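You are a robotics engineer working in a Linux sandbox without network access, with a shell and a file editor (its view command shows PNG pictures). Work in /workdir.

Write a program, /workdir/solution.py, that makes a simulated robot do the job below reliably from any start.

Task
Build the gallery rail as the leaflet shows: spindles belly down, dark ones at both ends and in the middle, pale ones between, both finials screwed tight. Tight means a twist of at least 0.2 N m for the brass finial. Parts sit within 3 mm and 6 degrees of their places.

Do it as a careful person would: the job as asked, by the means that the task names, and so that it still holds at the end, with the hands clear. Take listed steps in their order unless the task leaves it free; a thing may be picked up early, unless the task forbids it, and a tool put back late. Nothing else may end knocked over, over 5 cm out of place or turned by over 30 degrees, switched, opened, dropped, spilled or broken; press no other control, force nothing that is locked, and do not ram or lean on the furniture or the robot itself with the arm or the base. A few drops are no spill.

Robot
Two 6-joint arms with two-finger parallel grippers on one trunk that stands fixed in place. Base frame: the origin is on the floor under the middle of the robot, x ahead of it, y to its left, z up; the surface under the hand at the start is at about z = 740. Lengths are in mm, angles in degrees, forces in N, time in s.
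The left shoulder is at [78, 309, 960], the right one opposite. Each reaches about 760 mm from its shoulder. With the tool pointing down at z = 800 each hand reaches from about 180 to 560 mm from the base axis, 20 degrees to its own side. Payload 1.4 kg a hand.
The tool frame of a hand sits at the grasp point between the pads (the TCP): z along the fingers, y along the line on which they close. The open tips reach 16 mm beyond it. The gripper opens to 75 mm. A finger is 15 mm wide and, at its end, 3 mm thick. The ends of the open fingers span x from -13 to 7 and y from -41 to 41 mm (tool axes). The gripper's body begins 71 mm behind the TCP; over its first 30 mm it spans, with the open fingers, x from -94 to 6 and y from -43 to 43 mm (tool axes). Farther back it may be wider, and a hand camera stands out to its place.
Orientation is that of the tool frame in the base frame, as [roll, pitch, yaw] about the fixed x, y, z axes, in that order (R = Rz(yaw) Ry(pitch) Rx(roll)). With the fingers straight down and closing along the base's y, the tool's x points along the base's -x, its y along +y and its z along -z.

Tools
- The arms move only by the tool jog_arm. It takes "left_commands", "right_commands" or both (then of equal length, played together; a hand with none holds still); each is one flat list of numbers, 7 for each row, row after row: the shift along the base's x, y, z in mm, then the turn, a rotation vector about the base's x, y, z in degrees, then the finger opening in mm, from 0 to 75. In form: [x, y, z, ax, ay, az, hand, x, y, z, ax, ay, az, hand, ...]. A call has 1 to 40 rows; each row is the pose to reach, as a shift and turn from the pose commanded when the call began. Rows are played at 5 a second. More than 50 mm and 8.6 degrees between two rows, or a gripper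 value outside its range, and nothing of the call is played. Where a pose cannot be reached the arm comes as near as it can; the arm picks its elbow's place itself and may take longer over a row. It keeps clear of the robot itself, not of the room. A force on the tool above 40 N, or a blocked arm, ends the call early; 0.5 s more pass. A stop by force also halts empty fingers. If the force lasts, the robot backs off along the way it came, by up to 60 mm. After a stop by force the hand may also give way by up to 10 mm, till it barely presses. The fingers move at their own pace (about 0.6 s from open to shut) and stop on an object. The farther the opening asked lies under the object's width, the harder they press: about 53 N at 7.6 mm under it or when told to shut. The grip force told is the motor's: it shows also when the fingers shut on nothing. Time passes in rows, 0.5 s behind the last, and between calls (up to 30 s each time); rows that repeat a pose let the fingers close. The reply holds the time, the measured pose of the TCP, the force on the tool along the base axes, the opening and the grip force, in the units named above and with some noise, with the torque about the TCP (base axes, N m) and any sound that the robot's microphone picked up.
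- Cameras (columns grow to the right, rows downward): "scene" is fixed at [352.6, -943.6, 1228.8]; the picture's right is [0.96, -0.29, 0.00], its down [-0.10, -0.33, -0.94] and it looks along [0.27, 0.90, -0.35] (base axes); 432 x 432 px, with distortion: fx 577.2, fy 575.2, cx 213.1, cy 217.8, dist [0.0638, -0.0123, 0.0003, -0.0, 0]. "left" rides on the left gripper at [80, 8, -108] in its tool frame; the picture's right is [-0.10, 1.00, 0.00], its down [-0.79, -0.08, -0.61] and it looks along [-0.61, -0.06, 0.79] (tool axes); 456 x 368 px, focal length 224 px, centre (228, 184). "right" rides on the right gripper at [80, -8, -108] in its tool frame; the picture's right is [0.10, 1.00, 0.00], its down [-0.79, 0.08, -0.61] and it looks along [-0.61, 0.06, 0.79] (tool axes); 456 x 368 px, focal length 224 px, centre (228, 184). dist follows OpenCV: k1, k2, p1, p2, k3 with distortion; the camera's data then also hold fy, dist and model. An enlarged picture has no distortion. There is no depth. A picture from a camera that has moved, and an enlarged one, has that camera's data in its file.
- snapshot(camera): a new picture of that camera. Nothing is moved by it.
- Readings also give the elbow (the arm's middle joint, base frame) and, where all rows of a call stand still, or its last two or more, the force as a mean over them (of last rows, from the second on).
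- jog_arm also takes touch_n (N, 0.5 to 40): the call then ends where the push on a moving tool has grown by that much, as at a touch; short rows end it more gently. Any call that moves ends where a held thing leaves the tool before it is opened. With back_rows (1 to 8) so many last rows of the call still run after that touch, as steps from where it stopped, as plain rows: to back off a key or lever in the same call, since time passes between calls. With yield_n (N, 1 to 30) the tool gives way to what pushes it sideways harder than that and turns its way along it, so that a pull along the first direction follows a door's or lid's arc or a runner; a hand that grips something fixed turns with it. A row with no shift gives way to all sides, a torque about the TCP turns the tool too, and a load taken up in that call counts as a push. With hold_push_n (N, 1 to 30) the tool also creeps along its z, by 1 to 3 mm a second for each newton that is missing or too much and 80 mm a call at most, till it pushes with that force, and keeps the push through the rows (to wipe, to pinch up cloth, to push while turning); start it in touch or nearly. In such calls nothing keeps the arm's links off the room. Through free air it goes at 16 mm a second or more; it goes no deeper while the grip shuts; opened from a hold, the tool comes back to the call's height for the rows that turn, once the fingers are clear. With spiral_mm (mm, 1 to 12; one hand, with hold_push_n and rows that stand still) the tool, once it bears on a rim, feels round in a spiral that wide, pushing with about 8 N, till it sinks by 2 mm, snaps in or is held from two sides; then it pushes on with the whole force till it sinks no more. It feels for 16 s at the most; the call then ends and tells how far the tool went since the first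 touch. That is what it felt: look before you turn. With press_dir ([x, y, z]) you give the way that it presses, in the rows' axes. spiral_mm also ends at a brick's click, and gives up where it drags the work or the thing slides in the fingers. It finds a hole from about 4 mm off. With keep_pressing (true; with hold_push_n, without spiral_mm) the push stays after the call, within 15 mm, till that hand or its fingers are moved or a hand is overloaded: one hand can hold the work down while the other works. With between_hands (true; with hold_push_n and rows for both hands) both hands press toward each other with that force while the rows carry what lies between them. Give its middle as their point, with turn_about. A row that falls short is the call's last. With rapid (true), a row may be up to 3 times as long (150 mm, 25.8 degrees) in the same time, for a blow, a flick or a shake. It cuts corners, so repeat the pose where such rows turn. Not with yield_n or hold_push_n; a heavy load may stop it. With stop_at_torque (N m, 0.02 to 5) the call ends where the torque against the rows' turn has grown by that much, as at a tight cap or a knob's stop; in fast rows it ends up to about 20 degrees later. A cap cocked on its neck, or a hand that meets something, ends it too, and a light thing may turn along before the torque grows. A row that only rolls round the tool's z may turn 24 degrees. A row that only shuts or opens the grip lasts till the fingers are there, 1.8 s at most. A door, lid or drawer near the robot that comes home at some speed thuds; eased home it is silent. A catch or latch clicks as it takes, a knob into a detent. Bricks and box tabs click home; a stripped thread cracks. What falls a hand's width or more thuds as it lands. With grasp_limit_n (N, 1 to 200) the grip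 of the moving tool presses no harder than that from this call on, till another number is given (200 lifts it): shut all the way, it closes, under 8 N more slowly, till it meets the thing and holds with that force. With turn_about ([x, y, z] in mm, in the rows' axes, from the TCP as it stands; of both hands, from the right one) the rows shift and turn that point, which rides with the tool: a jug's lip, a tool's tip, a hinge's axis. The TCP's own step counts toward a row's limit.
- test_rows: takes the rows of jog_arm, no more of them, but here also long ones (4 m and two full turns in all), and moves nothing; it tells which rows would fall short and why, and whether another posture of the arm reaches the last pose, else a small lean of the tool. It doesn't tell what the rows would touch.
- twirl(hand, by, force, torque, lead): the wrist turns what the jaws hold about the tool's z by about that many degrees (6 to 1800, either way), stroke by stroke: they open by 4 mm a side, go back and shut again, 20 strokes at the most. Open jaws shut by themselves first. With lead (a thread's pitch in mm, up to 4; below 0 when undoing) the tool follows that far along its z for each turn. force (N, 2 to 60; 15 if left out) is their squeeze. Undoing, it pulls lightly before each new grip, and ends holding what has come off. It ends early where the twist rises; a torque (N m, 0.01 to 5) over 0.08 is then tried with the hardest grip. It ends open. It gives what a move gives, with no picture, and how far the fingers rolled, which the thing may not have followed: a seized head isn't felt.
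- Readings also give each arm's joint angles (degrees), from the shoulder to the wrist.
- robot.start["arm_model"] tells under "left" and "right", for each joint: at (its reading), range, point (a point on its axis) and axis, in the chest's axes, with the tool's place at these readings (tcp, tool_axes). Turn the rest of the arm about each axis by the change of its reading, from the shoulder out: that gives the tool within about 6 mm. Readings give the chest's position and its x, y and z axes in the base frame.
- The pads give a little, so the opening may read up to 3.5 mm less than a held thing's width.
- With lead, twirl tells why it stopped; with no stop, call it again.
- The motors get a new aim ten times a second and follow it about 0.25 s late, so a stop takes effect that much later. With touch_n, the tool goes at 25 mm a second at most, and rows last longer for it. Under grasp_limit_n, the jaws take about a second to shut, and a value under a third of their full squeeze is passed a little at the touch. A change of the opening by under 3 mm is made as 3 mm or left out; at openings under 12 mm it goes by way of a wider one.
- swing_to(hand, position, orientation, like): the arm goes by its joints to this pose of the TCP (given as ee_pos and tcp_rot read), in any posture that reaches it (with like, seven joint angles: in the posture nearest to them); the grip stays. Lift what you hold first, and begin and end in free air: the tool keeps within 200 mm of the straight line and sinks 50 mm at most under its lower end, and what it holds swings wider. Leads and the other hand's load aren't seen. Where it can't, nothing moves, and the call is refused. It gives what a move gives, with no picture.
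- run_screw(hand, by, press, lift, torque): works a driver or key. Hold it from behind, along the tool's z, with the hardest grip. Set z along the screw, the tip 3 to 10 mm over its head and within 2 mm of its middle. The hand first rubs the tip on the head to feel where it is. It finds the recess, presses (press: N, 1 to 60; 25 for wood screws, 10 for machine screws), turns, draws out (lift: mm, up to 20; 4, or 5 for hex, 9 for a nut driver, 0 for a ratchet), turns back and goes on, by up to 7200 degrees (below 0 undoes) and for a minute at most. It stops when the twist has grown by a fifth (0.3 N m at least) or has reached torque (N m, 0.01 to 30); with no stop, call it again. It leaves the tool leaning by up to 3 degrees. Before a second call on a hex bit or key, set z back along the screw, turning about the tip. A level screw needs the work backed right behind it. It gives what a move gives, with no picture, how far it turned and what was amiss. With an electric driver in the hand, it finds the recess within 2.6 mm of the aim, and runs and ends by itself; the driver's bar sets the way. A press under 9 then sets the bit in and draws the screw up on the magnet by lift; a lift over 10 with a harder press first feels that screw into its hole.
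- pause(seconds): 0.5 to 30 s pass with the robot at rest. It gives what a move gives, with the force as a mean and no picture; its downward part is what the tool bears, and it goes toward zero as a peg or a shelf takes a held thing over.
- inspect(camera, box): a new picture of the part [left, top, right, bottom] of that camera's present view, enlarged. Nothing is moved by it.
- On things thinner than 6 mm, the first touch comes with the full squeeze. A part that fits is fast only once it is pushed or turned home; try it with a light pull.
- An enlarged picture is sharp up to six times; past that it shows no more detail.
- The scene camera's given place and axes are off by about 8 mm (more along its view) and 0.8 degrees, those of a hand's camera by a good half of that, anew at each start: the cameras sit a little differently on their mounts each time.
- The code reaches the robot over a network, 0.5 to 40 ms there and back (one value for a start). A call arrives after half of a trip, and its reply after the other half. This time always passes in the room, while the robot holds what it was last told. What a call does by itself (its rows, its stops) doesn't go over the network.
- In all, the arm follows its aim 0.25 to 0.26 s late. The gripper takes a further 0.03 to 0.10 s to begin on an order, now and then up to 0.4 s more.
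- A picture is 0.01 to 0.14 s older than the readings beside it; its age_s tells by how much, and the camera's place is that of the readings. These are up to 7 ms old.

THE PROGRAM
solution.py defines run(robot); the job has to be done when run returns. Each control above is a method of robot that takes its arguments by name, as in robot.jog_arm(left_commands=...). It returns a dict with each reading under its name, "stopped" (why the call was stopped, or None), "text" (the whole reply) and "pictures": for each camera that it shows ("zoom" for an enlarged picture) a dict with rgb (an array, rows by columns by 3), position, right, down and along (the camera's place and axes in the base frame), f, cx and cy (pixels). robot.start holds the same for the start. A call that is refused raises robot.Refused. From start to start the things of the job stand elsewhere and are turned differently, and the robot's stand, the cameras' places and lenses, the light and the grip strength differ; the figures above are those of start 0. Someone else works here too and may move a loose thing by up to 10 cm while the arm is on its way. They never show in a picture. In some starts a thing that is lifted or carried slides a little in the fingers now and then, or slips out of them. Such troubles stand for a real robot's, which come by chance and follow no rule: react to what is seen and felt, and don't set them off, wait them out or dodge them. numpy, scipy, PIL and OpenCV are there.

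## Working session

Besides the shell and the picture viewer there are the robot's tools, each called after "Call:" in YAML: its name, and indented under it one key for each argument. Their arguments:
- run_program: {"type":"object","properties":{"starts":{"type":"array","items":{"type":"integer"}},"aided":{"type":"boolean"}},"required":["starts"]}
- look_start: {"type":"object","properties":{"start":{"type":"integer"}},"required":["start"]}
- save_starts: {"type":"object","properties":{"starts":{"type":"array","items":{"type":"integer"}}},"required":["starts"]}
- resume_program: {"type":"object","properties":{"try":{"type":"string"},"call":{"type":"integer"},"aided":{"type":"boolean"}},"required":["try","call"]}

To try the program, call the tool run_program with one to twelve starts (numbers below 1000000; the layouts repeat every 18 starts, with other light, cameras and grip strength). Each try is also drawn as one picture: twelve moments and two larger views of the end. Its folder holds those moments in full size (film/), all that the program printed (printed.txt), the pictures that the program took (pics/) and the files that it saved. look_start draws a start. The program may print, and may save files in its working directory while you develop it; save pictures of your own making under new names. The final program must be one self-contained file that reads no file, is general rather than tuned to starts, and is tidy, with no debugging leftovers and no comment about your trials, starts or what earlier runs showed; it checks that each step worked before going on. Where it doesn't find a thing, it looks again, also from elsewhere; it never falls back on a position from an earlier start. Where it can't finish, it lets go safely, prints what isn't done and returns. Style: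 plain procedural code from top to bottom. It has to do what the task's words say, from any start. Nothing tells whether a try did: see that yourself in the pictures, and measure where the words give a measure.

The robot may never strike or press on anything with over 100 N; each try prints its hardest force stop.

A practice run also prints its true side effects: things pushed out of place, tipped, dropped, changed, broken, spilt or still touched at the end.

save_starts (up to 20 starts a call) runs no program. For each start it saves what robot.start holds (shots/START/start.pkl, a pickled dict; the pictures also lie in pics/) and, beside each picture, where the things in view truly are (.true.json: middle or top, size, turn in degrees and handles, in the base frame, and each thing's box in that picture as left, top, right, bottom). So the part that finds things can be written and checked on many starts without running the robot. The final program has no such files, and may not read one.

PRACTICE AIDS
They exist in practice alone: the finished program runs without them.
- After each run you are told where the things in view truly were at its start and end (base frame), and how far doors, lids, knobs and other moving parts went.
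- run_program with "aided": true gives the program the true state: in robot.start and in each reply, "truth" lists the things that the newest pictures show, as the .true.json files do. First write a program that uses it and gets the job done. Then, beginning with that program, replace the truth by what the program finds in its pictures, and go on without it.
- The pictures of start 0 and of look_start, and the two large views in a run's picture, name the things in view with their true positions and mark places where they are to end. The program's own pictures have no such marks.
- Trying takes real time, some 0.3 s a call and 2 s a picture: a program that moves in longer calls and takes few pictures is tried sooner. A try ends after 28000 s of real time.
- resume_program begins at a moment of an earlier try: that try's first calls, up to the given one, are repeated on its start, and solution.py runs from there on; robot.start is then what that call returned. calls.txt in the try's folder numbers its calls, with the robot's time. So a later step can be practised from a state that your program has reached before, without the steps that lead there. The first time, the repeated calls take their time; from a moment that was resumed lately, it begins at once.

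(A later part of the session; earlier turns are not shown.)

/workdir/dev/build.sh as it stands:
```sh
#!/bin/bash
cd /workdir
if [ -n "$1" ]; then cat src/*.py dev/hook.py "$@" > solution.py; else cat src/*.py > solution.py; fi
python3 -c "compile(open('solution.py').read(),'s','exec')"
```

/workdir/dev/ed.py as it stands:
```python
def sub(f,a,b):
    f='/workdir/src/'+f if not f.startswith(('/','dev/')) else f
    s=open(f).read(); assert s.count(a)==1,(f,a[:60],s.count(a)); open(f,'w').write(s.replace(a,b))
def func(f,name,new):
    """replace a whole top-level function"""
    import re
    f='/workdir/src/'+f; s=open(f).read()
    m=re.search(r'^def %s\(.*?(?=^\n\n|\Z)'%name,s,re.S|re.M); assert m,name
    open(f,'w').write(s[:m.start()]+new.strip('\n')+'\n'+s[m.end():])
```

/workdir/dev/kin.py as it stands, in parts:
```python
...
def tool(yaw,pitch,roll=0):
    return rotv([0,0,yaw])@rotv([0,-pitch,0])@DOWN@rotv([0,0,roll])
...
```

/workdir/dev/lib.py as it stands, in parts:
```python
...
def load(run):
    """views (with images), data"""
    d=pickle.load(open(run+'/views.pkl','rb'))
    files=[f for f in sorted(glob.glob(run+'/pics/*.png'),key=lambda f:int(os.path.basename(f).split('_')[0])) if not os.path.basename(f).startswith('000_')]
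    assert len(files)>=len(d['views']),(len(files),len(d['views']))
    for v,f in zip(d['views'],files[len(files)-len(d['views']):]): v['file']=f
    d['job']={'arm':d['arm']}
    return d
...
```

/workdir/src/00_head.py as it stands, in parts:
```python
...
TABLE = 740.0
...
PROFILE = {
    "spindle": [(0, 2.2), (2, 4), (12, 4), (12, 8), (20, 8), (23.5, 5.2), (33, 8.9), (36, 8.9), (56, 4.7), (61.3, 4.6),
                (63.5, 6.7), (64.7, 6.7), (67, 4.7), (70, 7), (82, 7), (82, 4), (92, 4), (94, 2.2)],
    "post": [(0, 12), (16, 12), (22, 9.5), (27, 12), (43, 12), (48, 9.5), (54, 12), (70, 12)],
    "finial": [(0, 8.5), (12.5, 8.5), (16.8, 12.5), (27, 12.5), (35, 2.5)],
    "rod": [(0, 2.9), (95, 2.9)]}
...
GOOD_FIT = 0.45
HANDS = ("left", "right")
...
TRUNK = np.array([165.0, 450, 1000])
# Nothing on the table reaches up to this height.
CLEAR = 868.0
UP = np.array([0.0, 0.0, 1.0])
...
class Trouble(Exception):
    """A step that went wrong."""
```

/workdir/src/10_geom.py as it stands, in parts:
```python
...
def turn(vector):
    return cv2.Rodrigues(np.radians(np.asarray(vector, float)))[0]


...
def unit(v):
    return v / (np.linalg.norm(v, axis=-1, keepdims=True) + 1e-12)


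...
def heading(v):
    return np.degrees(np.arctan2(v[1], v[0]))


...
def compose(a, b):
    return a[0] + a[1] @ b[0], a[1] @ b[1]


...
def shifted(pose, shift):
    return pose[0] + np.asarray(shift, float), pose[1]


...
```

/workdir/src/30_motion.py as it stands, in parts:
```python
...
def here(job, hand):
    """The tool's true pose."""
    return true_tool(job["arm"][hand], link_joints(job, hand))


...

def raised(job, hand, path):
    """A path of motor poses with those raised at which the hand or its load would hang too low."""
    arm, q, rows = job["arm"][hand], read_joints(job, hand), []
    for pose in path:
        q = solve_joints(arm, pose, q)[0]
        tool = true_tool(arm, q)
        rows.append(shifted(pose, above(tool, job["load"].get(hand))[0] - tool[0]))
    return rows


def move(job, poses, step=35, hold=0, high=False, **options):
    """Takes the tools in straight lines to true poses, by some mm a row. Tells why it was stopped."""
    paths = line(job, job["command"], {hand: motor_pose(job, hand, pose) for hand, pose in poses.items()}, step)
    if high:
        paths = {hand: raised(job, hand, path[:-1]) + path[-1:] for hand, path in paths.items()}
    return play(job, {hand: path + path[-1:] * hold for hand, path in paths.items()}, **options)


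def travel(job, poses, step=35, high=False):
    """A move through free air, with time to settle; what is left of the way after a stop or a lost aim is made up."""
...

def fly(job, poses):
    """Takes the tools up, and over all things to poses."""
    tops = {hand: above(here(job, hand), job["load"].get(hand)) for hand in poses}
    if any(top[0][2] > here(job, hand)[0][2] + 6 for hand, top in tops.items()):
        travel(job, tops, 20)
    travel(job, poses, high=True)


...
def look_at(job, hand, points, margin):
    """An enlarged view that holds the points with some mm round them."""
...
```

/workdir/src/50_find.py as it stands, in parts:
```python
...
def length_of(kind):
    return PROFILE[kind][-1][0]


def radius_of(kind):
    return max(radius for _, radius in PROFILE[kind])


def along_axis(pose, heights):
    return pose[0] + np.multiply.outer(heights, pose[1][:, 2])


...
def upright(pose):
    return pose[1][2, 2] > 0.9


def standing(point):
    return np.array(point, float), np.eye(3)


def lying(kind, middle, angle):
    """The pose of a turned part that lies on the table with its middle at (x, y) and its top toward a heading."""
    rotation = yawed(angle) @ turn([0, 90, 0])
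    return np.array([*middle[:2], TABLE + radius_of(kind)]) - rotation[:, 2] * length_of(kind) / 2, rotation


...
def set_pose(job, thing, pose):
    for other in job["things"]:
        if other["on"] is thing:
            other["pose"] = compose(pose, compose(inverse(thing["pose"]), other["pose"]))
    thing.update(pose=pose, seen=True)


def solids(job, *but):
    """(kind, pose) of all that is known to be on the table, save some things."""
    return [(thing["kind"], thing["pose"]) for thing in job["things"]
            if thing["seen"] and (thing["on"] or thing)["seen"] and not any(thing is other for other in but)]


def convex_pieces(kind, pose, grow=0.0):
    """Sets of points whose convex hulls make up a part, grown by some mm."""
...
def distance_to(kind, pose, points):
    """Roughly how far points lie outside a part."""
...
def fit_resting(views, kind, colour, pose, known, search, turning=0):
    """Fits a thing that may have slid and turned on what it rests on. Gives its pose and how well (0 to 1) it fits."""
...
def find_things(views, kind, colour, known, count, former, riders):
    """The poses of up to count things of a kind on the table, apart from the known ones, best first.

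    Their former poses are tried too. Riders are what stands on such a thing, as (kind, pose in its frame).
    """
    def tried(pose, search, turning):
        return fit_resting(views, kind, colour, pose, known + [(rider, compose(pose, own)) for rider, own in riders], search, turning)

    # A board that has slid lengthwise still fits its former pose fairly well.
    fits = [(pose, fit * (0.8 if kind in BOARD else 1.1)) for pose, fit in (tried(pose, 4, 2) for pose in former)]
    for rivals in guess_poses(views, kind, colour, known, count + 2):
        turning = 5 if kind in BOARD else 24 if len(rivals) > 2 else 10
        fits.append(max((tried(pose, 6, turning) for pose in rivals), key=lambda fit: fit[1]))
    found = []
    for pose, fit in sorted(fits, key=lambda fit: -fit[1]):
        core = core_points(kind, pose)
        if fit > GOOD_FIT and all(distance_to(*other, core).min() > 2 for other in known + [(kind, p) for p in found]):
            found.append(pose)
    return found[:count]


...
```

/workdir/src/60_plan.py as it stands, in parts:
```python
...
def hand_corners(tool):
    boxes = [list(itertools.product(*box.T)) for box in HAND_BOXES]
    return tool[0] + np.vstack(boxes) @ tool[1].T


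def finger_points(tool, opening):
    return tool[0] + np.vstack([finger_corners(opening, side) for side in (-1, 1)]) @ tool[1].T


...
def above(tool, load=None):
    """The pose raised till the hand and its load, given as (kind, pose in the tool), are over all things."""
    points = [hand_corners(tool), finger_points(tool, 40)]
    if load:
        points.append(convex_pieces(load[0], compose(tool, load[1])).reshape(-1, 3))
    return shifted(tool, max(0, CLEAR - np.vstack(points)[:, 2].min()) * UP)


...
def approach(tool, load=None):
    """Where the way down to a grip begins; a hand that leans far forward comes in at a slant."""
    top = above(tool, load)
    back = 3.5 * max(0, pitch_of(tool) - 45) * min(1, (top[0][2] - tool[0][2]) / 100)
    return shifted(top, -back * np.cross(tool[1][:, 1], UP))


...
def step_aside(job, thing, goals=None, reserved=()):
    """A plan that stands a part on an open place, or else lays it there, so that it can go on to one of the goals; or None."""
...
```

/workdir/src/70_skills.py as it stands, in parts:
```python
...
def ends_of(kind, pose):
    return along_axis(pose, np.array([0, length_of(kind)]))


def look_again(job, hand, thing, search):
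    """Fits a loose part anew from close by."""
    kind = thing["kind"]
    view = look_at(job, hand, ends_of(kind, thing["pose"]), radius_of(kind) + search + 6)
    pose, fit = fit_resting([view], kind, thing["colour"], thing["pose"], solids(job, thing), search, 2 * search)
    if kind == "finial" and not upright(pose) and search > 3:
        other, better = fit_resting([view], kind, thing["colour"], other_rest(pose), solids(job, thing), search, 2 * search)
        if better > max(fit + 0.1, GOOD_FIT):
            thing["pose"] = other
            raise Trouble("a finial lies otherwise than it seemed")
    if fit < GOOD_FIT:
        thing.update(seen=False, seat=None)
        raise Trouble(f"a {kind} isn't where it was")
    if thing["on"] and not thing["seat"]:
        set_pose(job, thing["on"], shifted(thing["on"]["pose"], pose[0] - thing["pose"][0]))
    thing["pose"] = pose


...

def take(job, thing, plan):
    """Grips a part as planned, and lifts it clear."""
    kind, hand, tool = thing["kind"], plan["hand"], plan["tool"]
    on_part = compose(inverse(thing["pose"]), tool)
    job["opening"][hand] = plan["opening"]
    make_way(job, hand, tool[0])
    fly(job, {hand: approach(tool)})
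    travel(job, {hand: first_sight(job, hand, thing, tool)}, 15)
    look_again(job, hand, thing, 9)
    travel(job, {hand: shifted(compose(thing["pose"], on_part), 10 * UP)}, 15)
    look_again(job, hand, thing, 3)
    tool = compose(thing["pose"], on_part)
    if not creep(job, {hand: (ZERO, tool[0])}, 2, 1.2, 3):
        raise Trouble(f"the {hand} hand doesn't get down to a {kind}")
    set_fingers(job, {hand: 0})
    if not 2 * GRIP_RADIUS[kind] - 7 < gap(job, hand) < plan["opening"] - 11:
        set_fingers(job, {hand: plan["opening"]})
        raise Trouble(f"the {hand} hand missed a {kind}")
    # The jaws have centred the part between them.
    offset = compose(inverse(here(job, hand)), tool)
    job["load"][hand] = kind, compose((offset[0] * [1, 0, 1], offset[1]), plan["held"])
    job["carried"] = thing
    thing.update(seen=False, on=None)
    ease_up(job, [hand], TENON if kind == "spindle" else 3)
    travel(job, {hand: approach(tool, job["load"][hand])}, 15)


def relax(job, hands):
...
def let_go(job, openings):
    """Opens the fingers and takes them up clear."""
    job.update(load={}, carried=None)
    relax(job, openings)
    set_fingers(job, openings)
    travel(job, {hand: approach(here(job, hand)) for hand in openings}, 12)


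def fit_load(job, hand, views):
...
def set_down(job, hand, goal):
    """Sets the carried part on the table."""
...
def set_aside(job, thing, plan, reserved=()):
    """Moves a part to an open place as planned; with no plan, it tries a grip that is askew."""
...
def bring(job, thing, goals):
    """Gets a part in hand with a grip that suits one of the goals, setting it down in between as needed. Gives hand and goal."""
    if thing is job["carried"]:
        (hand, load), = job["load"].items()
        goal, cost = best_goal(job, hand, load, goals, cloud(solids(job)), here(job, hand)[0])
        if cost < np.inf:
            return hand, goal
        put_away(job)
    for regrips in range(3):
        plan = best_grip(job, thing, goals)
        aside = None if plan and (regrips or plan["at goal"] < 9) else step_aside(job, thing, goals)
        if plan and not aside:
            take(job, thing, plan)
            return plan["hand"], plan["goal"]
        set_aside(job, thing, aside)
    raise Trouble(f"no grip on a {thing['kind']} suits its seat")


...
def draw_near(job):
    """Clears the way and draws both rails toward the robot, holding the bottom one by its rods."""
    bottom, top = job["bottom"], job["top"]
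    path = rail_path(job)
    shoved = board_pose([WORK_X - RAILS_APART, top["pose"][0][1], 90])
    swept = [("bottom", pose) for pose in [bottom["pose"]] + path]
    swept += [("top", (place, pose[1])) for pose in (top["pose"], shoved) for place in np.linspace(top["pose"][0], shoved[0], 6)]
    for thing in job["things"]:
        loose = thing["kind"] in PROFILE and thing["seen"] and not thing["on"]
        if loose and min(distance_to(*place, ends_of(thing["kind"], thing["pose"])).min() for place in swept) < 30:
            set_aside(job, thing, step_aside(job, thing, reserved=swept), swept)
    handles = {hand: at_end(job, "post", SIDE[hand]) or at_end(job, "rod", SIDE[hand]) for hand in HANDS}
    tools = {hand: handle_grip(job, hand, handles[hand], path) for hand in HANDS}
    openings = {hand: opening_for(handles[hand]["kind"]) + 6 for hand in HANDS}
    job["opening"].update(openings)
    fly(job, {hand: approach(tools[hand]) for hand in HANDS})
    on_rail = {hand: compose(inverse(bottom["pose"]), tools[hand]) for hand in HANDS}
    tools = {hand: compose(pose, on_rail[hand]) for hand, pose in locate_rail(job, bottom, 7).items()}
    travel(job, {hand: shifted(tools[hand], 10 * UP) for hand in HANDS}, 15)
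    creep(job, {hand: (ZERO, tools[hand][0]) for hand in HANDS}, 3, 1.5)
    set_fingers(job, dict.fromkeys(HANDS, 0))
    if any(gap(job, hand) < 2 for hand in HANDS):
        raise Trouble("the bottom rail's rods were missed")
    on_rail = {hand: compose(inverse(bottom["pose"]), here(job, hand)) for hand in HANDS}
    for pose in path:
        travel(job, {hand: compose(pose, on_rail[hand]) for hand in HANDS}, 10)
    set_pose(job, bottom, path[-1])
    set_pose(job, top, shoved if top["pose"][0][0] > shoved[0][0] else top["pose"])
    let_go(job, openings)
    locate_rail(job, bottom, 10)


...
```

```bash
cd /workdir && cat > dev/e1.py <<'EOF'
exec(open('dev/ed.py').read())
sub('50_find.py','''        fits.append(max((tried(pose, 6, turning) for pose in rivals), key=lambda fit: fit[1]))
''','''        best = max((tried(pose, 6, turning) for pose in rivals), key=lambda fit: fit[1])
        # A standing finial looks like one that lies along the view, so a heading has to suit all views.
        fits.append(tried(best[0], 4, 0) if kind == "finial" else best)
''')
func('50_find.py','other_rest','''def other_rests(pose, eye):
    """The other ways in which a finial may rest and look much the same: on end, level on its head, or tipped onto its foot."""
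    middle = along_axis(pose, length_of("finial") / 2)
    if upright(pose):
        return [lying("finial", middle, heading(middle - eye))]
    below = middle - radius_of("finial") * UP
    rotation = turn(unit(np.cross(pose[1][:, 2], UP)) * (12 if pose[1][2, 2] < 0.1 else -12))
    return [standing([*middle[:2], TABLE]), compose((below - rotation @ below, rotation), pose)]
''')
func('70_skills.py','look_again','''def look_again(job, hand, thing, search):
    """Fits a loose part anew from close by. Tells whether it rests in the way that it seemed to."""
    kind, poses = thing["kind"], [thing["pose"]]
    view = look_at(job, hand, ends_of(kind, thing["pose"]), radius_of(kind) + search + 6)
    if kind == "finial" and search > 3:
        poses += other_rests(thing["pose"], view["camera"][0])
    fits = [fit_resting([view], kind, thing["colour"], pose, solids(job, thing), search, 2 * search) for pose in poses]
    pose, fit = max(fits, key=lambda option: option[1] + 0.1 * (option is fits[0]))
    if fit < GOOD_FIT:
        thing.update(seen=False, seat=None)
        raise Trouble(f"a {kind} isn't where it was")
    if thing["on"] and not thing["seat"]:
        set_pose(job, thing["on"], shifted(thing["on"]["pose"], pose[0] - thing["pose"][0]))
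    thing["pose"] = pose
    return pose is fits[0][0]
''')
sub('70_skills.py','''    """Grips a part as planned, and lifts it clear."""''','''    """Grips a part as planned, and lifts it clear. Gives False if the part rests otherwise than the plan has it."""''')
sub('70_skills.py','''    look_again(job, hand, thing, 9)
''','''    if not look_again(job, hand, thing, 9):
        return False
''')
sub('70_skills.py','''    travel(job, {hand: approach(tool, job["load"][hand])}, 15)
''','''    travel(job, {hand: approach(tool, job["load"][hand])}, 15)
    return True
''')
sub('70_skills.py','''    take(job, thing, plan)
    set_down(job, plan["hand"], plan["goal"])
    if askew:
        thing["seen"] = False
        raise Trouble(f"a {thing['kind']} may have turned in the jaws")
''','''    if take(job, thing, plan):
        set_down(job, plan["hand"], plan["goal"])
        if askew:
            thing["seen"] = False
            raise Trouble(f"a {thing['kind']} may have turned in the jaws")
''')
sub('70_skills.py','''    for regrips in range(3):''','''    for regrips in range(4):''')
sub('70_skills.py','''        if plan and not aside:
            take(job, thing, plan)
            return plan["hand"], plan["goal"]
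        set_aside(job, thing, aside)
''','''        if aside or not plan:
            set_aside(job, thing, aside)
        elif take(job, thing, plan):
            return plan["hand"], plan["goal"]
''')
sub('70_skills.py','''        loose = thing["kind"] in PROFILE and thing["seen"] and not thing["on"]
        if loose and min(distance_to(*place, ends_of(thing["kind"], thing["pose"])).min() for place in swept) < 30:
            set_aside(job, thing, step_aside(job, thing, reserved=swept), swept)
''','''        loose = thing["kind"] in PROFILE and thing["seen"] and not thing["on"]
        for _ in range(2 * loose):
            if min(distance_to(*place, ends_of(thing["kind"], thing["pose"])).min() for place in swept) < 30:
                set_aside(job, thing, step_aside(job, thing, reserved=swept), swept)
''')
# the travel height
sub('00_head.py','''# Nothing on the table reaches up to this height.
CLEAR = 868.0''','''# Nothing on the table reaches up to the first height, save the finials on the gallery, which stay under the second.
CLEAR, OVER_FINIALS = 868.0, 900.0''')
func('60_plan.py','above','''def above(tool, load=None, level=CLEAR):
    """The pose raised till the hand and its load, given as (kind, pose in the tool), are over a level."""
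    points = [hand_corners(tool), finger_points(tool, 40)]
    if load:
        points.append(convex_pieces(load[0], compose(tool, load[1])).reshape(-1, 3))
    return shifted(tool, max(0, level - np.vstack(points)[:, 2].min()) * UP)
''')
sub('30_motion.py','''def raised(job, hand, path):''','''def over_all(job, hand, tool):
    """A tool pose raised till the hand and its load are over all things."""
    return above(tool, job["load"].get(hand), OVER_FINIALS if job["things"] and job["top"]["seat"] else CLEAR)


def raised(job, hand, path):''')
sub('30_motion.py','''above(tool, job["load"].get(hand))[0] - tool[0]))''','''over_all(job, hand, tool)[0] - tool[0]))''')
func('30_motion.py','fly','''def rise(job, hands):
    """Takes the tools straight up till they are over all things."""
    tops = {hand: over_all(job, hand, here(job, hand)) for hand in hands}
    if any(top[0][2] > here(job, hand)[0][2] + 6 for hand, top in tops.items()):
        travel(job, tops, 20)


def fly(job, poses, openings=None):
    """Takes the tools up, and over all things to poses; once they are up, the fingers go to some openings."""
    rise(job, poses)
    job["opening"].update(openings or {})
    travel(job, poses, high=True)
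''')
EOF
python3 dev/e1.py; grep -n 'job\["opening"\]\|fly(' src/*.py
```

```text
src/30_motion.py:42:                                        (*(pose[0] - p), *turn_vector(pose[1] @ rotation.T), job["opening"][hand])]
src/30_motion.py:130:def fly(job, poses, openings=None):
src/30_motion.py:133:    job["opening"].update(openings or {})
src/30_motion.py:138:    job["opening"].update(openings)
src/30_motion.py:149:        fly(job, {hand: park_pose(hand) for hand in away})
src/40_calib.py:276:                job["opening"][hand] = 75 if spot in CLOSER[1:3] else 0
src/40_calib.py:278:                if job["opening"][hand]:
src/40_calib.py:283:            job["opening"][hand] = 75
src/70_skills.py:114:    job["opening"][hand] = plan["opening"]
src/70_skills.py:116:    fly(job, {hand: approach(tool)})
src/70_skills.py:172:    fly(job, {hand: above(compose(goal, inverse(held)), (kind, held))})
src/70_skills.py:233:        job["opening"][hand] = 0
src/70_skills.py:235:            fly(job, {hand: lookout(hand, np.add(spot, [0, 0, 0, lean, 0]))})
src/70_skills.py:280:    job["opening"].update(openings)
src/70_skills.py:281:    fly(job, {hand: approach(tools[hand]) for hand in HANDS})
src/70_skills.py:367:    fly(job, {hand: above(hover, job["load"][hand]), OTHER[hand]: watch_pose(job, OTHER[hand], goal[0] + depth * UP, hover)})
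src/75_top.py:27:    job["opening"].update(dict.fromkeys(HANDS, opening_for("top")))
src/75_top.py:29:    fly(job, {hand: approach(compose(top["pose"], grips[hand])) for hand in HANDS})
src/80_screw.py:38:    job["opening"][hand] = opening_for("top")
src/80_screw.py:39:    fly(job, {hand: above(shifted(compose(top["pose"], grip), 35 * UP))})
src/80_screw.py:69:    job["opening"][hand] = opening
src/80_screw.py:70:    fly(job, {hand: (centre + 32 * UP, tool_rotation(first, 0))})
```

```bash
cd /workdir && cat > dev/e1.py <<'EOF'
exec(open('dev/ed.py').read())
func('30_motion.py','fly','''def fly(job, poses):
    """Takes the tools up, and over all things to poses."""
    rise(job, poses)
    travel(job, poses, high=True)
''')
sub('30_motion.py','raised(job, hand, path[:-1]) + path[-1:]','raised(job, hand, path) + path[-1:]')
sub('70_skills.py','''    travel(job, {hand: approach(here(job, hand)) for hand in openings}, 12)
''','''    travel(job, {hand: approach(here(job, hand)) for hand in openings}, 12)
    rise(job, openings)
''')
sub('90_main.py','''for hand in HANDS}, 10)
''','''for hand in HANDS}, 10)
    rise(job, HANDS)
''')
EOF
python3 dev/e1.py; sed -n 225,292p src/40_calib.py; grep -n "ROUND\|CLOSER" src/*.py | head; grep "resting <genexpr>" runs/040*/out.txt | awk '{k=$(NF-3); a[k]=a[k]" "$NF} END{for(k in a) print k,a[k]}' | cut -c1-900
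```

```text
def fit_arms(job, stations, tips):
    """Calibrates both arms on the views from all stations. Gives the rails' poses, or None if it didn't work out."""
    for _ in range(2):
        sightings = [(views[0], name_holes([place_view(job, view) for view in views])) for views in stations]
        while True:
            found = {kind: [rail_place(view, kind, *named[kind]) for view, named in sightings if kind in named] for kind in RAILS}
            places = {kind: np.median(found[kind], axis=0) for kind in RAILS if found[kind]}
            miss, number, kind = max(solve_errors(job, sightings + tips, places), default=(0, 0, None))
            if miss < 0.012:
                break
            del sightings[number][1][kind]
    for gate in (8, 3):
        poses = {kind: board_pose(place) for kind, place in places.items()}
        sightings = [(views[0], match_holes([place_view(job, view) for view in views], poses, gate)) for views in stations]
        solve_errors(job, sightings + tips, places)
    seen = [sum(view["hand"] == hand and bool(named) for view, named in sightings) for hand in HANDS]
    return {kind: board_pose(place) for kind, place in places.items()} if len(places) == 2 and min(seen) >= 6 else None


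def see_fingertips(job, hand):
    """Where the camera sees the tips of the open fingers."""
    tips = []
    for side in (-1, 1):
        tool, tip = here(job, hand), np.array([[5, side * 39.2, 15.5]])
        view = look_at(job, hand, tool[0] + (tip - [0, 0, 6]) @ tool[1].T, 22)
        fitted, share, _ = fit_outline([view], side, view["tool"], [slide(way, 6, 11) for way in view["camera"][1].T[:2]])
        if share > 0.65:
            ray = (project(view, fitted[0] + tip @ fitted[1].T)[0] - view["centre"]) / view["f"]
            tips.append((view, {"finger": (ray, tip)}))
    return tips


# Tool poses (x, y, z, yaw, pitch) of the left hand for looking round; the right hand's are mirrored.
ROUND = [(330, 80, 1000, 0, 20), (300, 130, 1000, 0, 0), (300, 420, 1000, 0, 0), (400, 430, 1000, 0, 22),
         (440, 230, 1000, 0, 22), (430, 400, 970, -65, 22), (420, 170, 970, 55, 22)]
CLOSER = [(480, 130, 930, -80, 12), (420, 60, 910, -20, 0), (430, 120, 920, -25, 45), (510, 200, 920, -50, 32),
          (400, 120, 910, 25, 18)]


def lookout(hand, spot):
    x, y, z, yaw, pitch = spot
    return np.array([x, SIDE[hand] * y, z], float), tool_rotation(SIDE[hand] * yaw, pitch)


def calibrate(job):
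    """Finds each arm's errors from pictures of the rails' holes and of its fingertips. Gives the rails' poses and the views."""
    for lean in (0, 8, -8):
        stations, tips = [], []
        for hand in HANDS:
            tips += see_fingertips(job, hand)
            for spot in ROUND + CLOSER:
                job["opening"][hand] = 75 if spot in CLOSER[1:3] else 0
                travel(job, {hand: lookout(hand, np.add(spot, [0, 0, 0, lean, 0]))})
                if job["opening"][hand]:
                    set_fingers(job, {hand: 75})
                    tips += see_fingertips(job, hand)
                stations.append(look_wide(job, hand))
            job["arm"][hand]["grey"] = np.median([table_grey(view) for views in stations[-len(ROUND + CLOSER):] for view in views], axis=0)
            job["opening"][hand] = 75
            park(job, [hand])
        rails = fit_arms(job, stations, tips)
        if rails:
            return rails, [place_view(job, view) for views in stations for view in views]
        for hand in HANDS:
            job["arm"][hand]["errors"] = ERROR_MEAN.copy()
    raise Trouble("the two rails weren't found")


src/40_calib.py:258:ROUND = [(330, 80, 1000, 0, 20), (300, 130, 1000, 0, 0), (300, 420, 1000, 0, 0), (400, 430, 1000, 0, 22),
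src/40_calib.py:260:CLOSER = [(480, 130, 930, -80, 12), (420, 60, 910, -20, 0), (430, 120, 920, -25, 45), (510, 200, 920, -50, 32),
src/40_calib.py:275:            for spot in ROUND + CLOSER:
src/40_calib.py:276:                job["opening"][hand] = 75 if spot in CLOSER[1:3] else 0
src/40_calib.py:282:            job["arm"][hand]["grey"] = np.median([table_grey(view) for views in stations[-len(ROUND + CLOSER):] for view in views], axis=0)
src/70_skills.py:235:        for spot in ROUND:
finial  0.81 0.88 0.17 0.69 0.69 0.26 0.88 0.62 0.79 0.25 0.40 0.71 0.62 0.33 0.46 0.63 0.72 0.87 0.27 0.70 0.76 0.14 0.43 0.69
spindle  0.86 0.96 0.84 0.84 0.86 0.92 0.86 0.85 0.76 0.85 0.86 0.86 0.79 0.85 0.82 0.86 0.85 0.94 0.79 0.83 0.85 0.89 0.80 0.83 0.70 0.82 0.85 0.89 0.69 0.82 0.73 0.89 0.83 0.93 0.75 0.80 0.85 0.89 0.77 0.83 0.69 0.81 0.91 0.85 0.68 0.83 0.85 0.81 0.88 0.94 0.80 0.81 0.84 0.89 0.78 0.80 0.68 0.80 0.91 0.87 0.72 0.82 0.88 0.91 0.87 0.95 0.80 0.83 0.88 0.92 0.82 0.85 0.70 0.85 0.91 0.87 0.72 0.85 0.85 0.88 0.79 0.88 0.75 0.81 0.81 0.88 0.79 0.85 0.68 0.79 0.86 0.88 0.73 0.80 0.82 0.90
post  0.89 0.92 0.91 0.89 0.91 0.86 0.91 0.89 0.89 0.86 0.90 0.92 0.87 0.88 0.89 0.87 0.86 0.86 0.92 0.88 0.85 0.91 0.89 0.90
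```

```bash
cd /workdir && dev/build.sh dev/full.py && python3 -c "import ast;ast.parse(open('solution.py').read())" && cp -r src src_bak_041
```

```text
(no output)
```

Call:
run_program:
  starts: [63,64,65,67,68,71,72]

```text
start 63: the program ran to its end; ended at 1558 s after 1272 calls; force stops 0; side effects: none; picture: runs/041_start63/film.png
truly, at the start (base frame, mm): bottom rail middle [591.0, -51.0, 798.0], turned -97.0 degrees; top rail middle [444.0, -3.0, 747.0], turned -82.0 degrees; end post middle [548.0, 352.0, 775.0], turned -149.0 degrees; end post middle [422.0, -321.0, 775.0], turned -66.0 degrees; dark spindle middle [388.0, 288.0, 797.0], turned -90.0 degrees; pale spindle middle [432.0, 288.0, 797.0], turned -90.0 degrees; pale spindle middle [557.0, -383.0, 797.0], turned -91.0 degrees; dark spindle middle [513.0, -382.0, 797.0], turned -91.0 degrees; dark spindle middle [476.0, 287.0, 797.0], turned -90.0 degrees; pale spindle middle [469.0, -381.0, 797.0], turned -91.0 degrees; pale spindle middle [520.0, 287.0, 797.0], turned -90.0 degrees; dark spindle middle [601.0, -384.0, 797.0], turned -91.0 degrees; brass finial middle [364.0, 346.0, 757.0], turned -92.0 degrees; brass finial middle [371.0, -456.0, 757.0], turned -123.0 degrees; spindle block middle [454.0, 287.0, 751.0], turned -90.0 degrees; spindle block middle [535.0, -382.0, 751.0], turned -91.0 degrees
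truly, at the end (base frame, mm): bottom rail middle [437.0, -6.0, 798.0], turned -91.0 degrees; top rail middle [437.0, -6.0, 837.0], turned -91.0 degrees; end post middle [442.0, 209.0, 795.0], turned -173.0 degrees; end post middle [433.0, -221.0, 795.0], turned -54.0 degrees; dark spindle middle [441.0, 161.0, 795.0], turned -106.0 degrees; pale spindle middle [440.0, 114.0, 795.0], turned -121.0 degrees; pale spindle middle [435.0, -78.0, 795.0], turned -48.0 degrees; dark spindle middle [433.0, -173.0, 795.0], turned -61.0 degrees; dark spindle middle [437.0, 18.0, 795.0], turned -122.0 degrees; pale spindle middle [434.0, -125.0, 795.0], turned -48.0 degrees; pale spindle middle [439.0, 66.0, 795.0], turned -121.0 degrees; dark spindle middle [436.0, -30.0, 795.0], turned -48.0 degrees; brass finial middle [442.0, 209.0, 861.0], turned 71.0 degrees; brass finial middle [432.0, -221.0, 861.0], turned 53.0 degrees; spindle block middle [452.0, 287.0, 751.0], turned -90.0 degrees; spindle block middle [531.0, -382.0, 751.0], turned -91.0 degrees
Looking again: a finial isn't where it was.
The gallery rail is built, and both finials are tight.

start 64: the program ran to its end; ended at 1486 s after 1251 calls; force stops 0; side effects: none; picture: runs/041_start64/film.png
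truly, at the start (base frame, mm): bottom rail middle [572.0, 119.0, 798.0], turned -95.0 degrees; top rail middle [417.0, 97.0, 747.0], turned -95.0 degrees; end post middle [658.0, 475.0, 775.0], turned -123.0 degrees; end post middle [602.0, -350.0, 775.0], turned -3.0 degrees; dark spindle middle [369.0, 414.0, 797.0], turned -87.0 degrees; pale spindle middle [413.0, 417.0, 797.0], turned -87.0 degrees; pale spindle middle [441.0, -211.0, 797.0], turned -82.0 degrees; dark spindle middle [398.0, -217.0, 797.0], turned -82.0 degrees; dark spindle middle [457.0, 419.0, 797.0], turned -87.0 degrees; pale spindle middle [354.0, -223.0, 797.0], turned -82.0 degrees; pale spindle middle [501.0, 422.0, 797.0], turned -87.0 degrees; dark spindle middle [485.0, -204.0, 797.0], turned -82.0 degrees; brass finial middle [492.0, 485.0, 753.0], turned 19.0 degrees; brass finial middle [450.0, -323.0, 757.0], turned -99.0 degrees; spindle block middle [420.0, -214.0, 751.0], turned -82.0 degrees; spindle block middle [435.0, 418.0, 751.0], turned -87.0 degrees
truly, at the end (base frame, mm): bottom rail middle [447.0, 102.0, 798.0], turned -89.0 degrees; top rail middle [447.0, 101.0, 837.0], turned -89.0 degrees; end post middle [444.0, 316.0, 795.0], turned -111.0 degrees; end post middle [451.0, -113.0, 795.0], turned 27.0 degrees; dark spindle middle [444.0, 269.0, 795.0], turned -101.0 degrees; pale spindle middle [445.0, 221.0, 795.0], turned -117.0 degrees; pale spindle middle [449.0, 30.0, 795.0], turned -52.0 degrees; dark spindle middle [450.0, -66.0, 795.0], turned -67.0 degrees; dark spindle middle [447.0, 125.0, 795.0], turned -132.0 degrees; pale spindle middle [450.0, -18.0, 795.0], turned -67.0 degrees; pale spindle middle [446.0, 173.0, 795.0], turned -117.0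 degrees; brass finial middle [443.0, 317.0, 861.0], turned 70.0 degrees; brass finial middle [451.0, -113.0, 861.0], turned 143.0 degrees; spindle block middle [433.0, 418.0, 751.0], turned -87.0 degrees; spindle block middle [418.0, -214.0, 751.0], turned -82.0 degrees
The gallery rail is built, and both finials are tight.

start 65: the program ran to its end; ended at 1420 s after 1173 calls; force stops 0; side effects: none; picture: runs/041_start65/film.png
truly, at the start (base frame, mm): bottom rail middle [538.0, 24.0, 798.0], turned -86.0 degrees; top rail middle [402.0, 0.0, 747.0], turned -97.0 degrees; end post middle [286.0, 433.0, 775.0], turned -43.0 degrees; end post middle [640.0, -233.0, 775.0], turned 41.0 degrees; dark spindle middle [464.0, 310.0, 797.0], turned -90.0 degrees; pale spindle middle [508.0, 310.0, 797.0], turned -90.0 degrees; pale spindle middle [519.0, -297.0, 797.0], turned -95.0 degrees; dark spindle middle [475.0, -293.0, 797.0], turned -95.0 degrees; dark spindle middle [552.0, 310.0, 797.0], turned -90.0 degrees; pale spindle middle [431.0, -288.0, 797.0], turned -95.0 degrees; pale spindle middle [596.0, 310.0, 797.0], turned -90.0 degrees; dark spindle middle [562.0, -301.0, 797.0], turned -95.0 degrees; brass finial middle [498.0, 423.0, 753.0], turned 69.0 degrees; brass finial middle [567.0, -410.0, 753.0], turned 152.0 degrees; spindle block middle [530.0, 310.0, 751.0], turned -90.0 degrees; spindle block middle [497.0, -295.0, 751.0], turned -95.0 degrees
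truly, at the end (base frame, mm): bottom rail middle [428.0, 5.0, 798.0], turned -89.0 degrees; top rail middle [428.0, 4.0, 837.0], turned -90.0 degrees; end post middle [425.0, 219.0, 795.0], turned -103.0 degrees; end post middle [431.0, -210.0, 795.0], turned 56.0 degrees; dark spindle middle [427.0, 172.0, 795.0], turned -103.0 degrees; pale spindle middle [427.0, 124.0, 795.0], turned -120.0 degrees; pale spindle middle [429.0, -67.0, 795.0], turned -65.0 degrees; dark spindle middle [430.0, -163.0, 795.0], turned -79.0 degrees; dark spindle middle [428.0, 28.0, 795.0], turned -118.0 degrees; pale spindle middle [429.0, -115.0, 795.0], turned -66.0 degrees; pale spindle middle [427.0, 76.0, 795.0], turned -120.0 degrees; dark spindle middle [429.0, -19.0, 795.0], turned -65.0 degrees; brass finial middle [426.0, 220.0, 861.0], turned 24.0 degrees; brass finial middle [430.0, -210.0, 861.0], turned 116.0 degrees; spindle block middle [494.0, -295.0, 751.0], turned -95.0 degrees; spindle block middle [527.0, 310.0, 751.0], turned -90.0 degrees
The gallery rail is built, and both finials are tight.

start 67: the program ran to its end; ended at 1646 s after 1378 calls; force stops 0; side effects: none; picture: runs/041_start67/film.png
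truly, at the start (base frame, mm): bottom rail middle [556.0, -9.0, 798.0], turned -83.0 degrees; top rail middle [430.0, -68.0, 747.0], turned -92.0 degrees; end post middle [547.0, 436.0, 775.0], turned -161.0 degrees; end post middle [301.0, -78.0, 775.0], turned -9.0 degrees; dark spindle middle [429.0, 330.0, 797.0], turned -102.0 degrees; pale spindle middle [472.0, 321.0, 797.0], turned -102.0 degrees; pale spindle middle [616.0, -295.0, 797.0], turned -93.0 degrees; dark spindle middle [572.0, -292.0, 797.0], turned -93.0 degrees; dark spindle middle [515.0, 311.0, 797.0], turned -102.0 degrees; pale spindle middle [528.0, -290.0, 797.0], turned -93.0 degrees; pale spindle middle [558.0, 302.0, 797.0], turned -102.0 degrees; dark spindle middle [660.0, -298.0, 797.0], turned -93.0 degrees; brass finial middle [351.0, 298.0, 753.0], turned -47.0 degrees; brass finial middle [487.0, -404.0, 757.0], turned -66.0 degrees; spindle block middle [494.0, 316.0, 751.0], turned -102.0 degrees; spindle block middle [594.0, -294.0, 751.0], turned -93.0 degrees
truly, at the end (base frame, mm): bottom rail middle [439.0, 26.0, 798.0], turned -91.0 degrees; top rail middle [439.0, 26.0, 837.0], turned -91.0 degrees; end post middle [443.0, 240.0, 795.0], turned -175.0 degrees; end post middle [436.0, -190.0, 795.0], turned -26.0 degrees; dark spindle middle [441.0, 193.0, 795.0], turned -117.0 degrees; pale spindle middle [440.0, 145.0, 795.0], turned -117.0 degrees; pale spindle middle [438.0, -46.0, 795.0], turned -65.0 degrees; dark spindle middle [436.0, -141.0, 795.0], turned -93.0 degrees; dark spindle middle [439.0, 50.0, 795.0], turned -132.0 degrees; pale spindle middle [437.0, -94.0, 795.0], turned -75.0 degrees; pale spindle middle [440.0, 97.0, 795.0], turned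 -132.0 degrees; dark spindle middle [439.0, 2.0, 795.0], turned -33.0 degrees; brass finial middle [375.0, 418.0, 755.0], turned -117.0 degrees; brass finial middle [487.0, -404.0, 757.0], turned -66.0 degrees; spindle block middle [492.0, 317.0, 751.0], turned -102.0 degrees; spindle block middle [592.0, -294.0, 751.0], turned -93.0 degrees
Looking again: a finial slipped out of the left hand.
Looking again: a finial isn't where it was.
Looking again: a finial isn't where it was.
Looking again: a finial isn't where it was.
Looking again: a finial isn't where it was.
Looking again: a finial isn't where it was.
Looking again: a finial isn't where it was.
Looking again: a finial isn't where it was.
Looking again: a finial isn't where it was.
Looking again: a finial isn't where it was.
Looking again: a finial isn't where it was.
Looking again: a finial isn't where it was.
Not done: 2 finial(s) not set.

start 68: the program ran to its end; ended at 1490 s after 1227 calls; force stops 0; side effects: none; picture: runs/041_start68/film.png
truly, at the start (base frame, mm): bottom rail middle [567.0, -82.0, 798.0], turned -88.0 degrees; top rail middle [429.0, -81.0, 747.0], turned -85.0 degrees; end post middle [500.0, 103.0, 775.0], turned 178.0 degrees; end post middle [267.0, -395.0, 775.0], turned -167.0 degrees; dark spindle middle [440.0, 205.0, 797.0], turned -92.0 degrees; pale spindle middle [590.0, -388.0, 797.0], turned -87.0 degrees; dark spindle middle [546.0, -390.0, 797.0], turned -87.0 degrees; pale spindle middle [502.0, -392.0, 797.0], turned -87.0 degrees; pale spindle middle [572.0, 201.0, 797.0], turned -92.0 degrees; dark spindle middle [634.0, -386.0, 797.0], turned -87.0 degrees; brass finial middle [400.0, 311.0, 753.0], turned 95.0 degrees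; brass finial middle [581.0, -525.0, 757.0], turned -52.0 degrees; spindle block middle [506.0, 203.0, 751.0], turned -92.0 degrees
truly, at the end (base frame, mm): bottom rail middle [437.0, -104.0, 798.0], turned -90.0 degrees; top rail middle [436.0, -105.0, 837.0], turned -90.0 degrees; end post middle [439.0, 111.0, 795.0], turned 172.0 degrees; end post middle [436.0, -319.0, 795.0], turned -113.0 degrees; dark spindle middle [438.0, 63.0, 795.0], turned -107.0 degrees; pale spindle middle [438.0, 15.0, 795.0], turned -122.0 degrees; pale spindle middle [437.0, -176.0, 795.0], turned -58.0 degrees; dark spindle middle [436.0, -272.0, 795.0], turned -73.0 degrees; dark spindle middle [437.0, -81.0, 795.0], turned -122.0 degrees; pale spindle middle [436.0, -224.0, 795.0], turned -58.0 degrees; pale spindle middle [437.0, -33.0, 795.0], turned -122.0 degrees; dark spindle middle [437.0, -128.0, 795.0], turned -59.0 degrees; brass finial middle [438.0, 111.0, 861.0], turned 16.0 degrees; brass finial middle [436.0, -319.0, 861.0], turned -174.0 degrees; spindle block middle [565.0, -389.0, 751.0], turned -87.0 degrees; spindle block middle [502.0, 203.0, 751.0], turned -92.0 degrees
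The gallery rail is built, and both finials are tight.

start 71: the program ran to its end; ended at 1554 s after 1265 calls; force stops 0; side effects: none; picture: runs/041_start71/film.png
truly, at the start (base frame, mm): bottom rail middle [552.0, -31.0, 798.0], turned -95.0 degrees; top rail middle [419.0, -43.0, 747.0], turned -88.0 degrees; end post middle [645.0, 76.0, 775.0], turned -135.0 degrees; end post middle [259.0, -303.0, 775.0], turned 174.0 degrees; dark spindle middle [401.0, 290.0, 797.0], turned -94.0 degrees; pale spindle middle [445.0, 287.0, 797.0], turned -94.0 degrees; pale spindle middle [538.0, -346.0, 797.0], turned -87.0 degrees; dark spindle middle [494.0, -348.0, 797.0], turned -87.0 degrees; dark spindle middle [489.0, 284.0, 797.0], turned -94.0 degrees; pale spindle middle [450.0, -350.0, 797.0], turned -87.0 degrees; pale spindle middle [533.0, 281.0, 797.0], turned -94.0 degrees; dark spindle middle [582.0, -344.0, 797.0], turned -87.0 degrees; brass finial middle [584.0, 383.0, 753.0], turned -80.0 degrees; brass finial middle [446.0, -428.0, 753.0], turned -64.0 degrees; spindle block middle [467.0, 286.0, 751.0], turned -94.0 degrees; spindle block middle [516.0, -347.0, 751.0], turned -87.0 degrees
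truly, at the end (base frame, mm): bottom rail middle [429.0, -7.0, 798.0], turned -90.0 degrees; top rail middle [429.0, -8.0, 837.0], turned -90.0 degrees; end post middle [429.0, 208.0, 795.0], turned -128.0 degrees; end post middle [429.0, -222.0, 795.0], turned -98.0 degrees; dark spindle middle [429.0, 160.0, 795.0], turned -109.0 degrees; pale spindle middle [429.0, 112.0, 795.0], turned -124.0 degrees; pale spindle middle [428.0, -79.0, 795.0], turned -56.0 degrees; dark spindle middle [429.0, -174.0, 795.0], turned -72.0 degrees; dark spindle middle [429.0, 17.0, 795.0], turned -124.0 degrees; pale spindle middle [429.0, -126.0, 795.0], turned -57.0 degrees; pale spindle middle [429.0, 65.0, 795.0], turned -124.0 degrees; dark spindle middle [429.0, -31.0, 795.0], turned -56.0 degrees; brass finial middle [429.0, 208.0, 861.0], turned 57.0 degrees; brass finial middle [428.0, -222.0, 861.0], turned 20.0 degrees; spindle block middle [465.0, 285.0, 751.0], turned -94.0 degrees; spindle block middle [515.0, -347.0, 751.0], turned -87.0 degrees
Looking again: a finial may have turned in the jaws.
The gallery rail is built, and both finials are tight.

start 72: the program ran to its end; ended at 2003 s after 1616 calls; force stops 0; side effects: none; picture: runs/041_start72/film.png
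truly, at the start (base frame, mm): bottom rail middle [662.0, -15.0, 798.0], turned -96.0 degrees; top rail middle [555.0, 2.0, 747.0], turned -94.0 degrees; end post middle [400.0, 56.0, 775.0], turned 37.0 degrees; end post middle [445.0, -205.0, 775.0], turned 162.0 degrees; dark spindle middle [478.0, 302.0, 797.0], turned -88.0 degrees; pale spindle middle [522.0, 304.0, 797.0], turned -88.0 degrees; pale spindle middle [521.0, -308.0, 797.0], turned -89.0 degrees; dark spindle middle [477.0, -309.0, 797.0], turned -89.0 degrees; dark spindle middle [566.0, 306.0, 797.0], turned -88.0 degrees; pale spindle middle [433.0, -310.0, 797.0], turned -89.0 degrees; pale spindle middle [609.0, 307.0, 797.0], turned -88.0 degrees; dark spindle middle [565.0, -307.0, 797.0], turned -89.0 degrees; brass finial middle [551.0, 377.0, 753.0], turned 33.0 degrees; brass finial middle [696.0, -361.0, 757.0], turned -68.0 degrees; spindle block middle [544.0, 305.0, 751.0], turned -88.0 degrees; spindle block middle [499.0, -308.0, 751.0], turned -89.0 degrees
truly, at the end (base frame, mm): bottom rail middle [443.0, 3.0, 798.0], turned -90.0 degrees; top rail middle [442.0, 3.0, 837.0], turned -90.0 degrees; end post middle [444.0, 218.0, 795.0], turned 94.0 degrees; end post middle [443.0, -212.0, 795.0], turned 173.0 degrees; dark spindle middle [443.0, 170.0, 795.0], turned -103.0 degrees; pale spindle middle [443.0, 123.0, 795.0], turned -118.0 degrees; pale spindle middle [442.0, -68.0, 795.0], turned -59.0 degrees; dark spindle middle [442.0, -164.0, 795.0], turned -75.0 degrees; dark spindle middle [443.0, 27.0, 795.0], turned -132.0 degrees; pale spindle middle [442.0, -116.0, 795.0], turned -59.0 degrees; pale spindle middle [443.0, 75.0, 795.0], turned -118.0 degrees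; brass finial middle [444.0, 218.0, 861.0], turned 53.0 degrees; brass finial middle [738.0, -312.0, 753.0], turned 99.0 degrees; spindle block middle [498.0, -308.0, 751.0], turned -89.0 degrees; spindle block middle [541.0, 305.0, 751.0], turned -88.0 degrees
Looking again: a finial slipped out of the right hand.
Looking again: a finial can't be gripped where it is.
Looking again: a finial can't be gripped where it is.
Looking again: a finial can't be gripped where it is.
Looking again: a finial can't be gripped where it is.
Looking again: a finial can't be gripped where it is.
Looking again: a finial can't be gripped where it is.
Looking again: a finial can't be gripped where it is.
Looking again: a finial can't be gripped where it is.
Looking again: a finial can't be gripped where it is.
Looking again: a finial can't be gripped where it is.
Looking again: a finial can't be gripped where it is.
Not done: 1 finial(s) not set.
```

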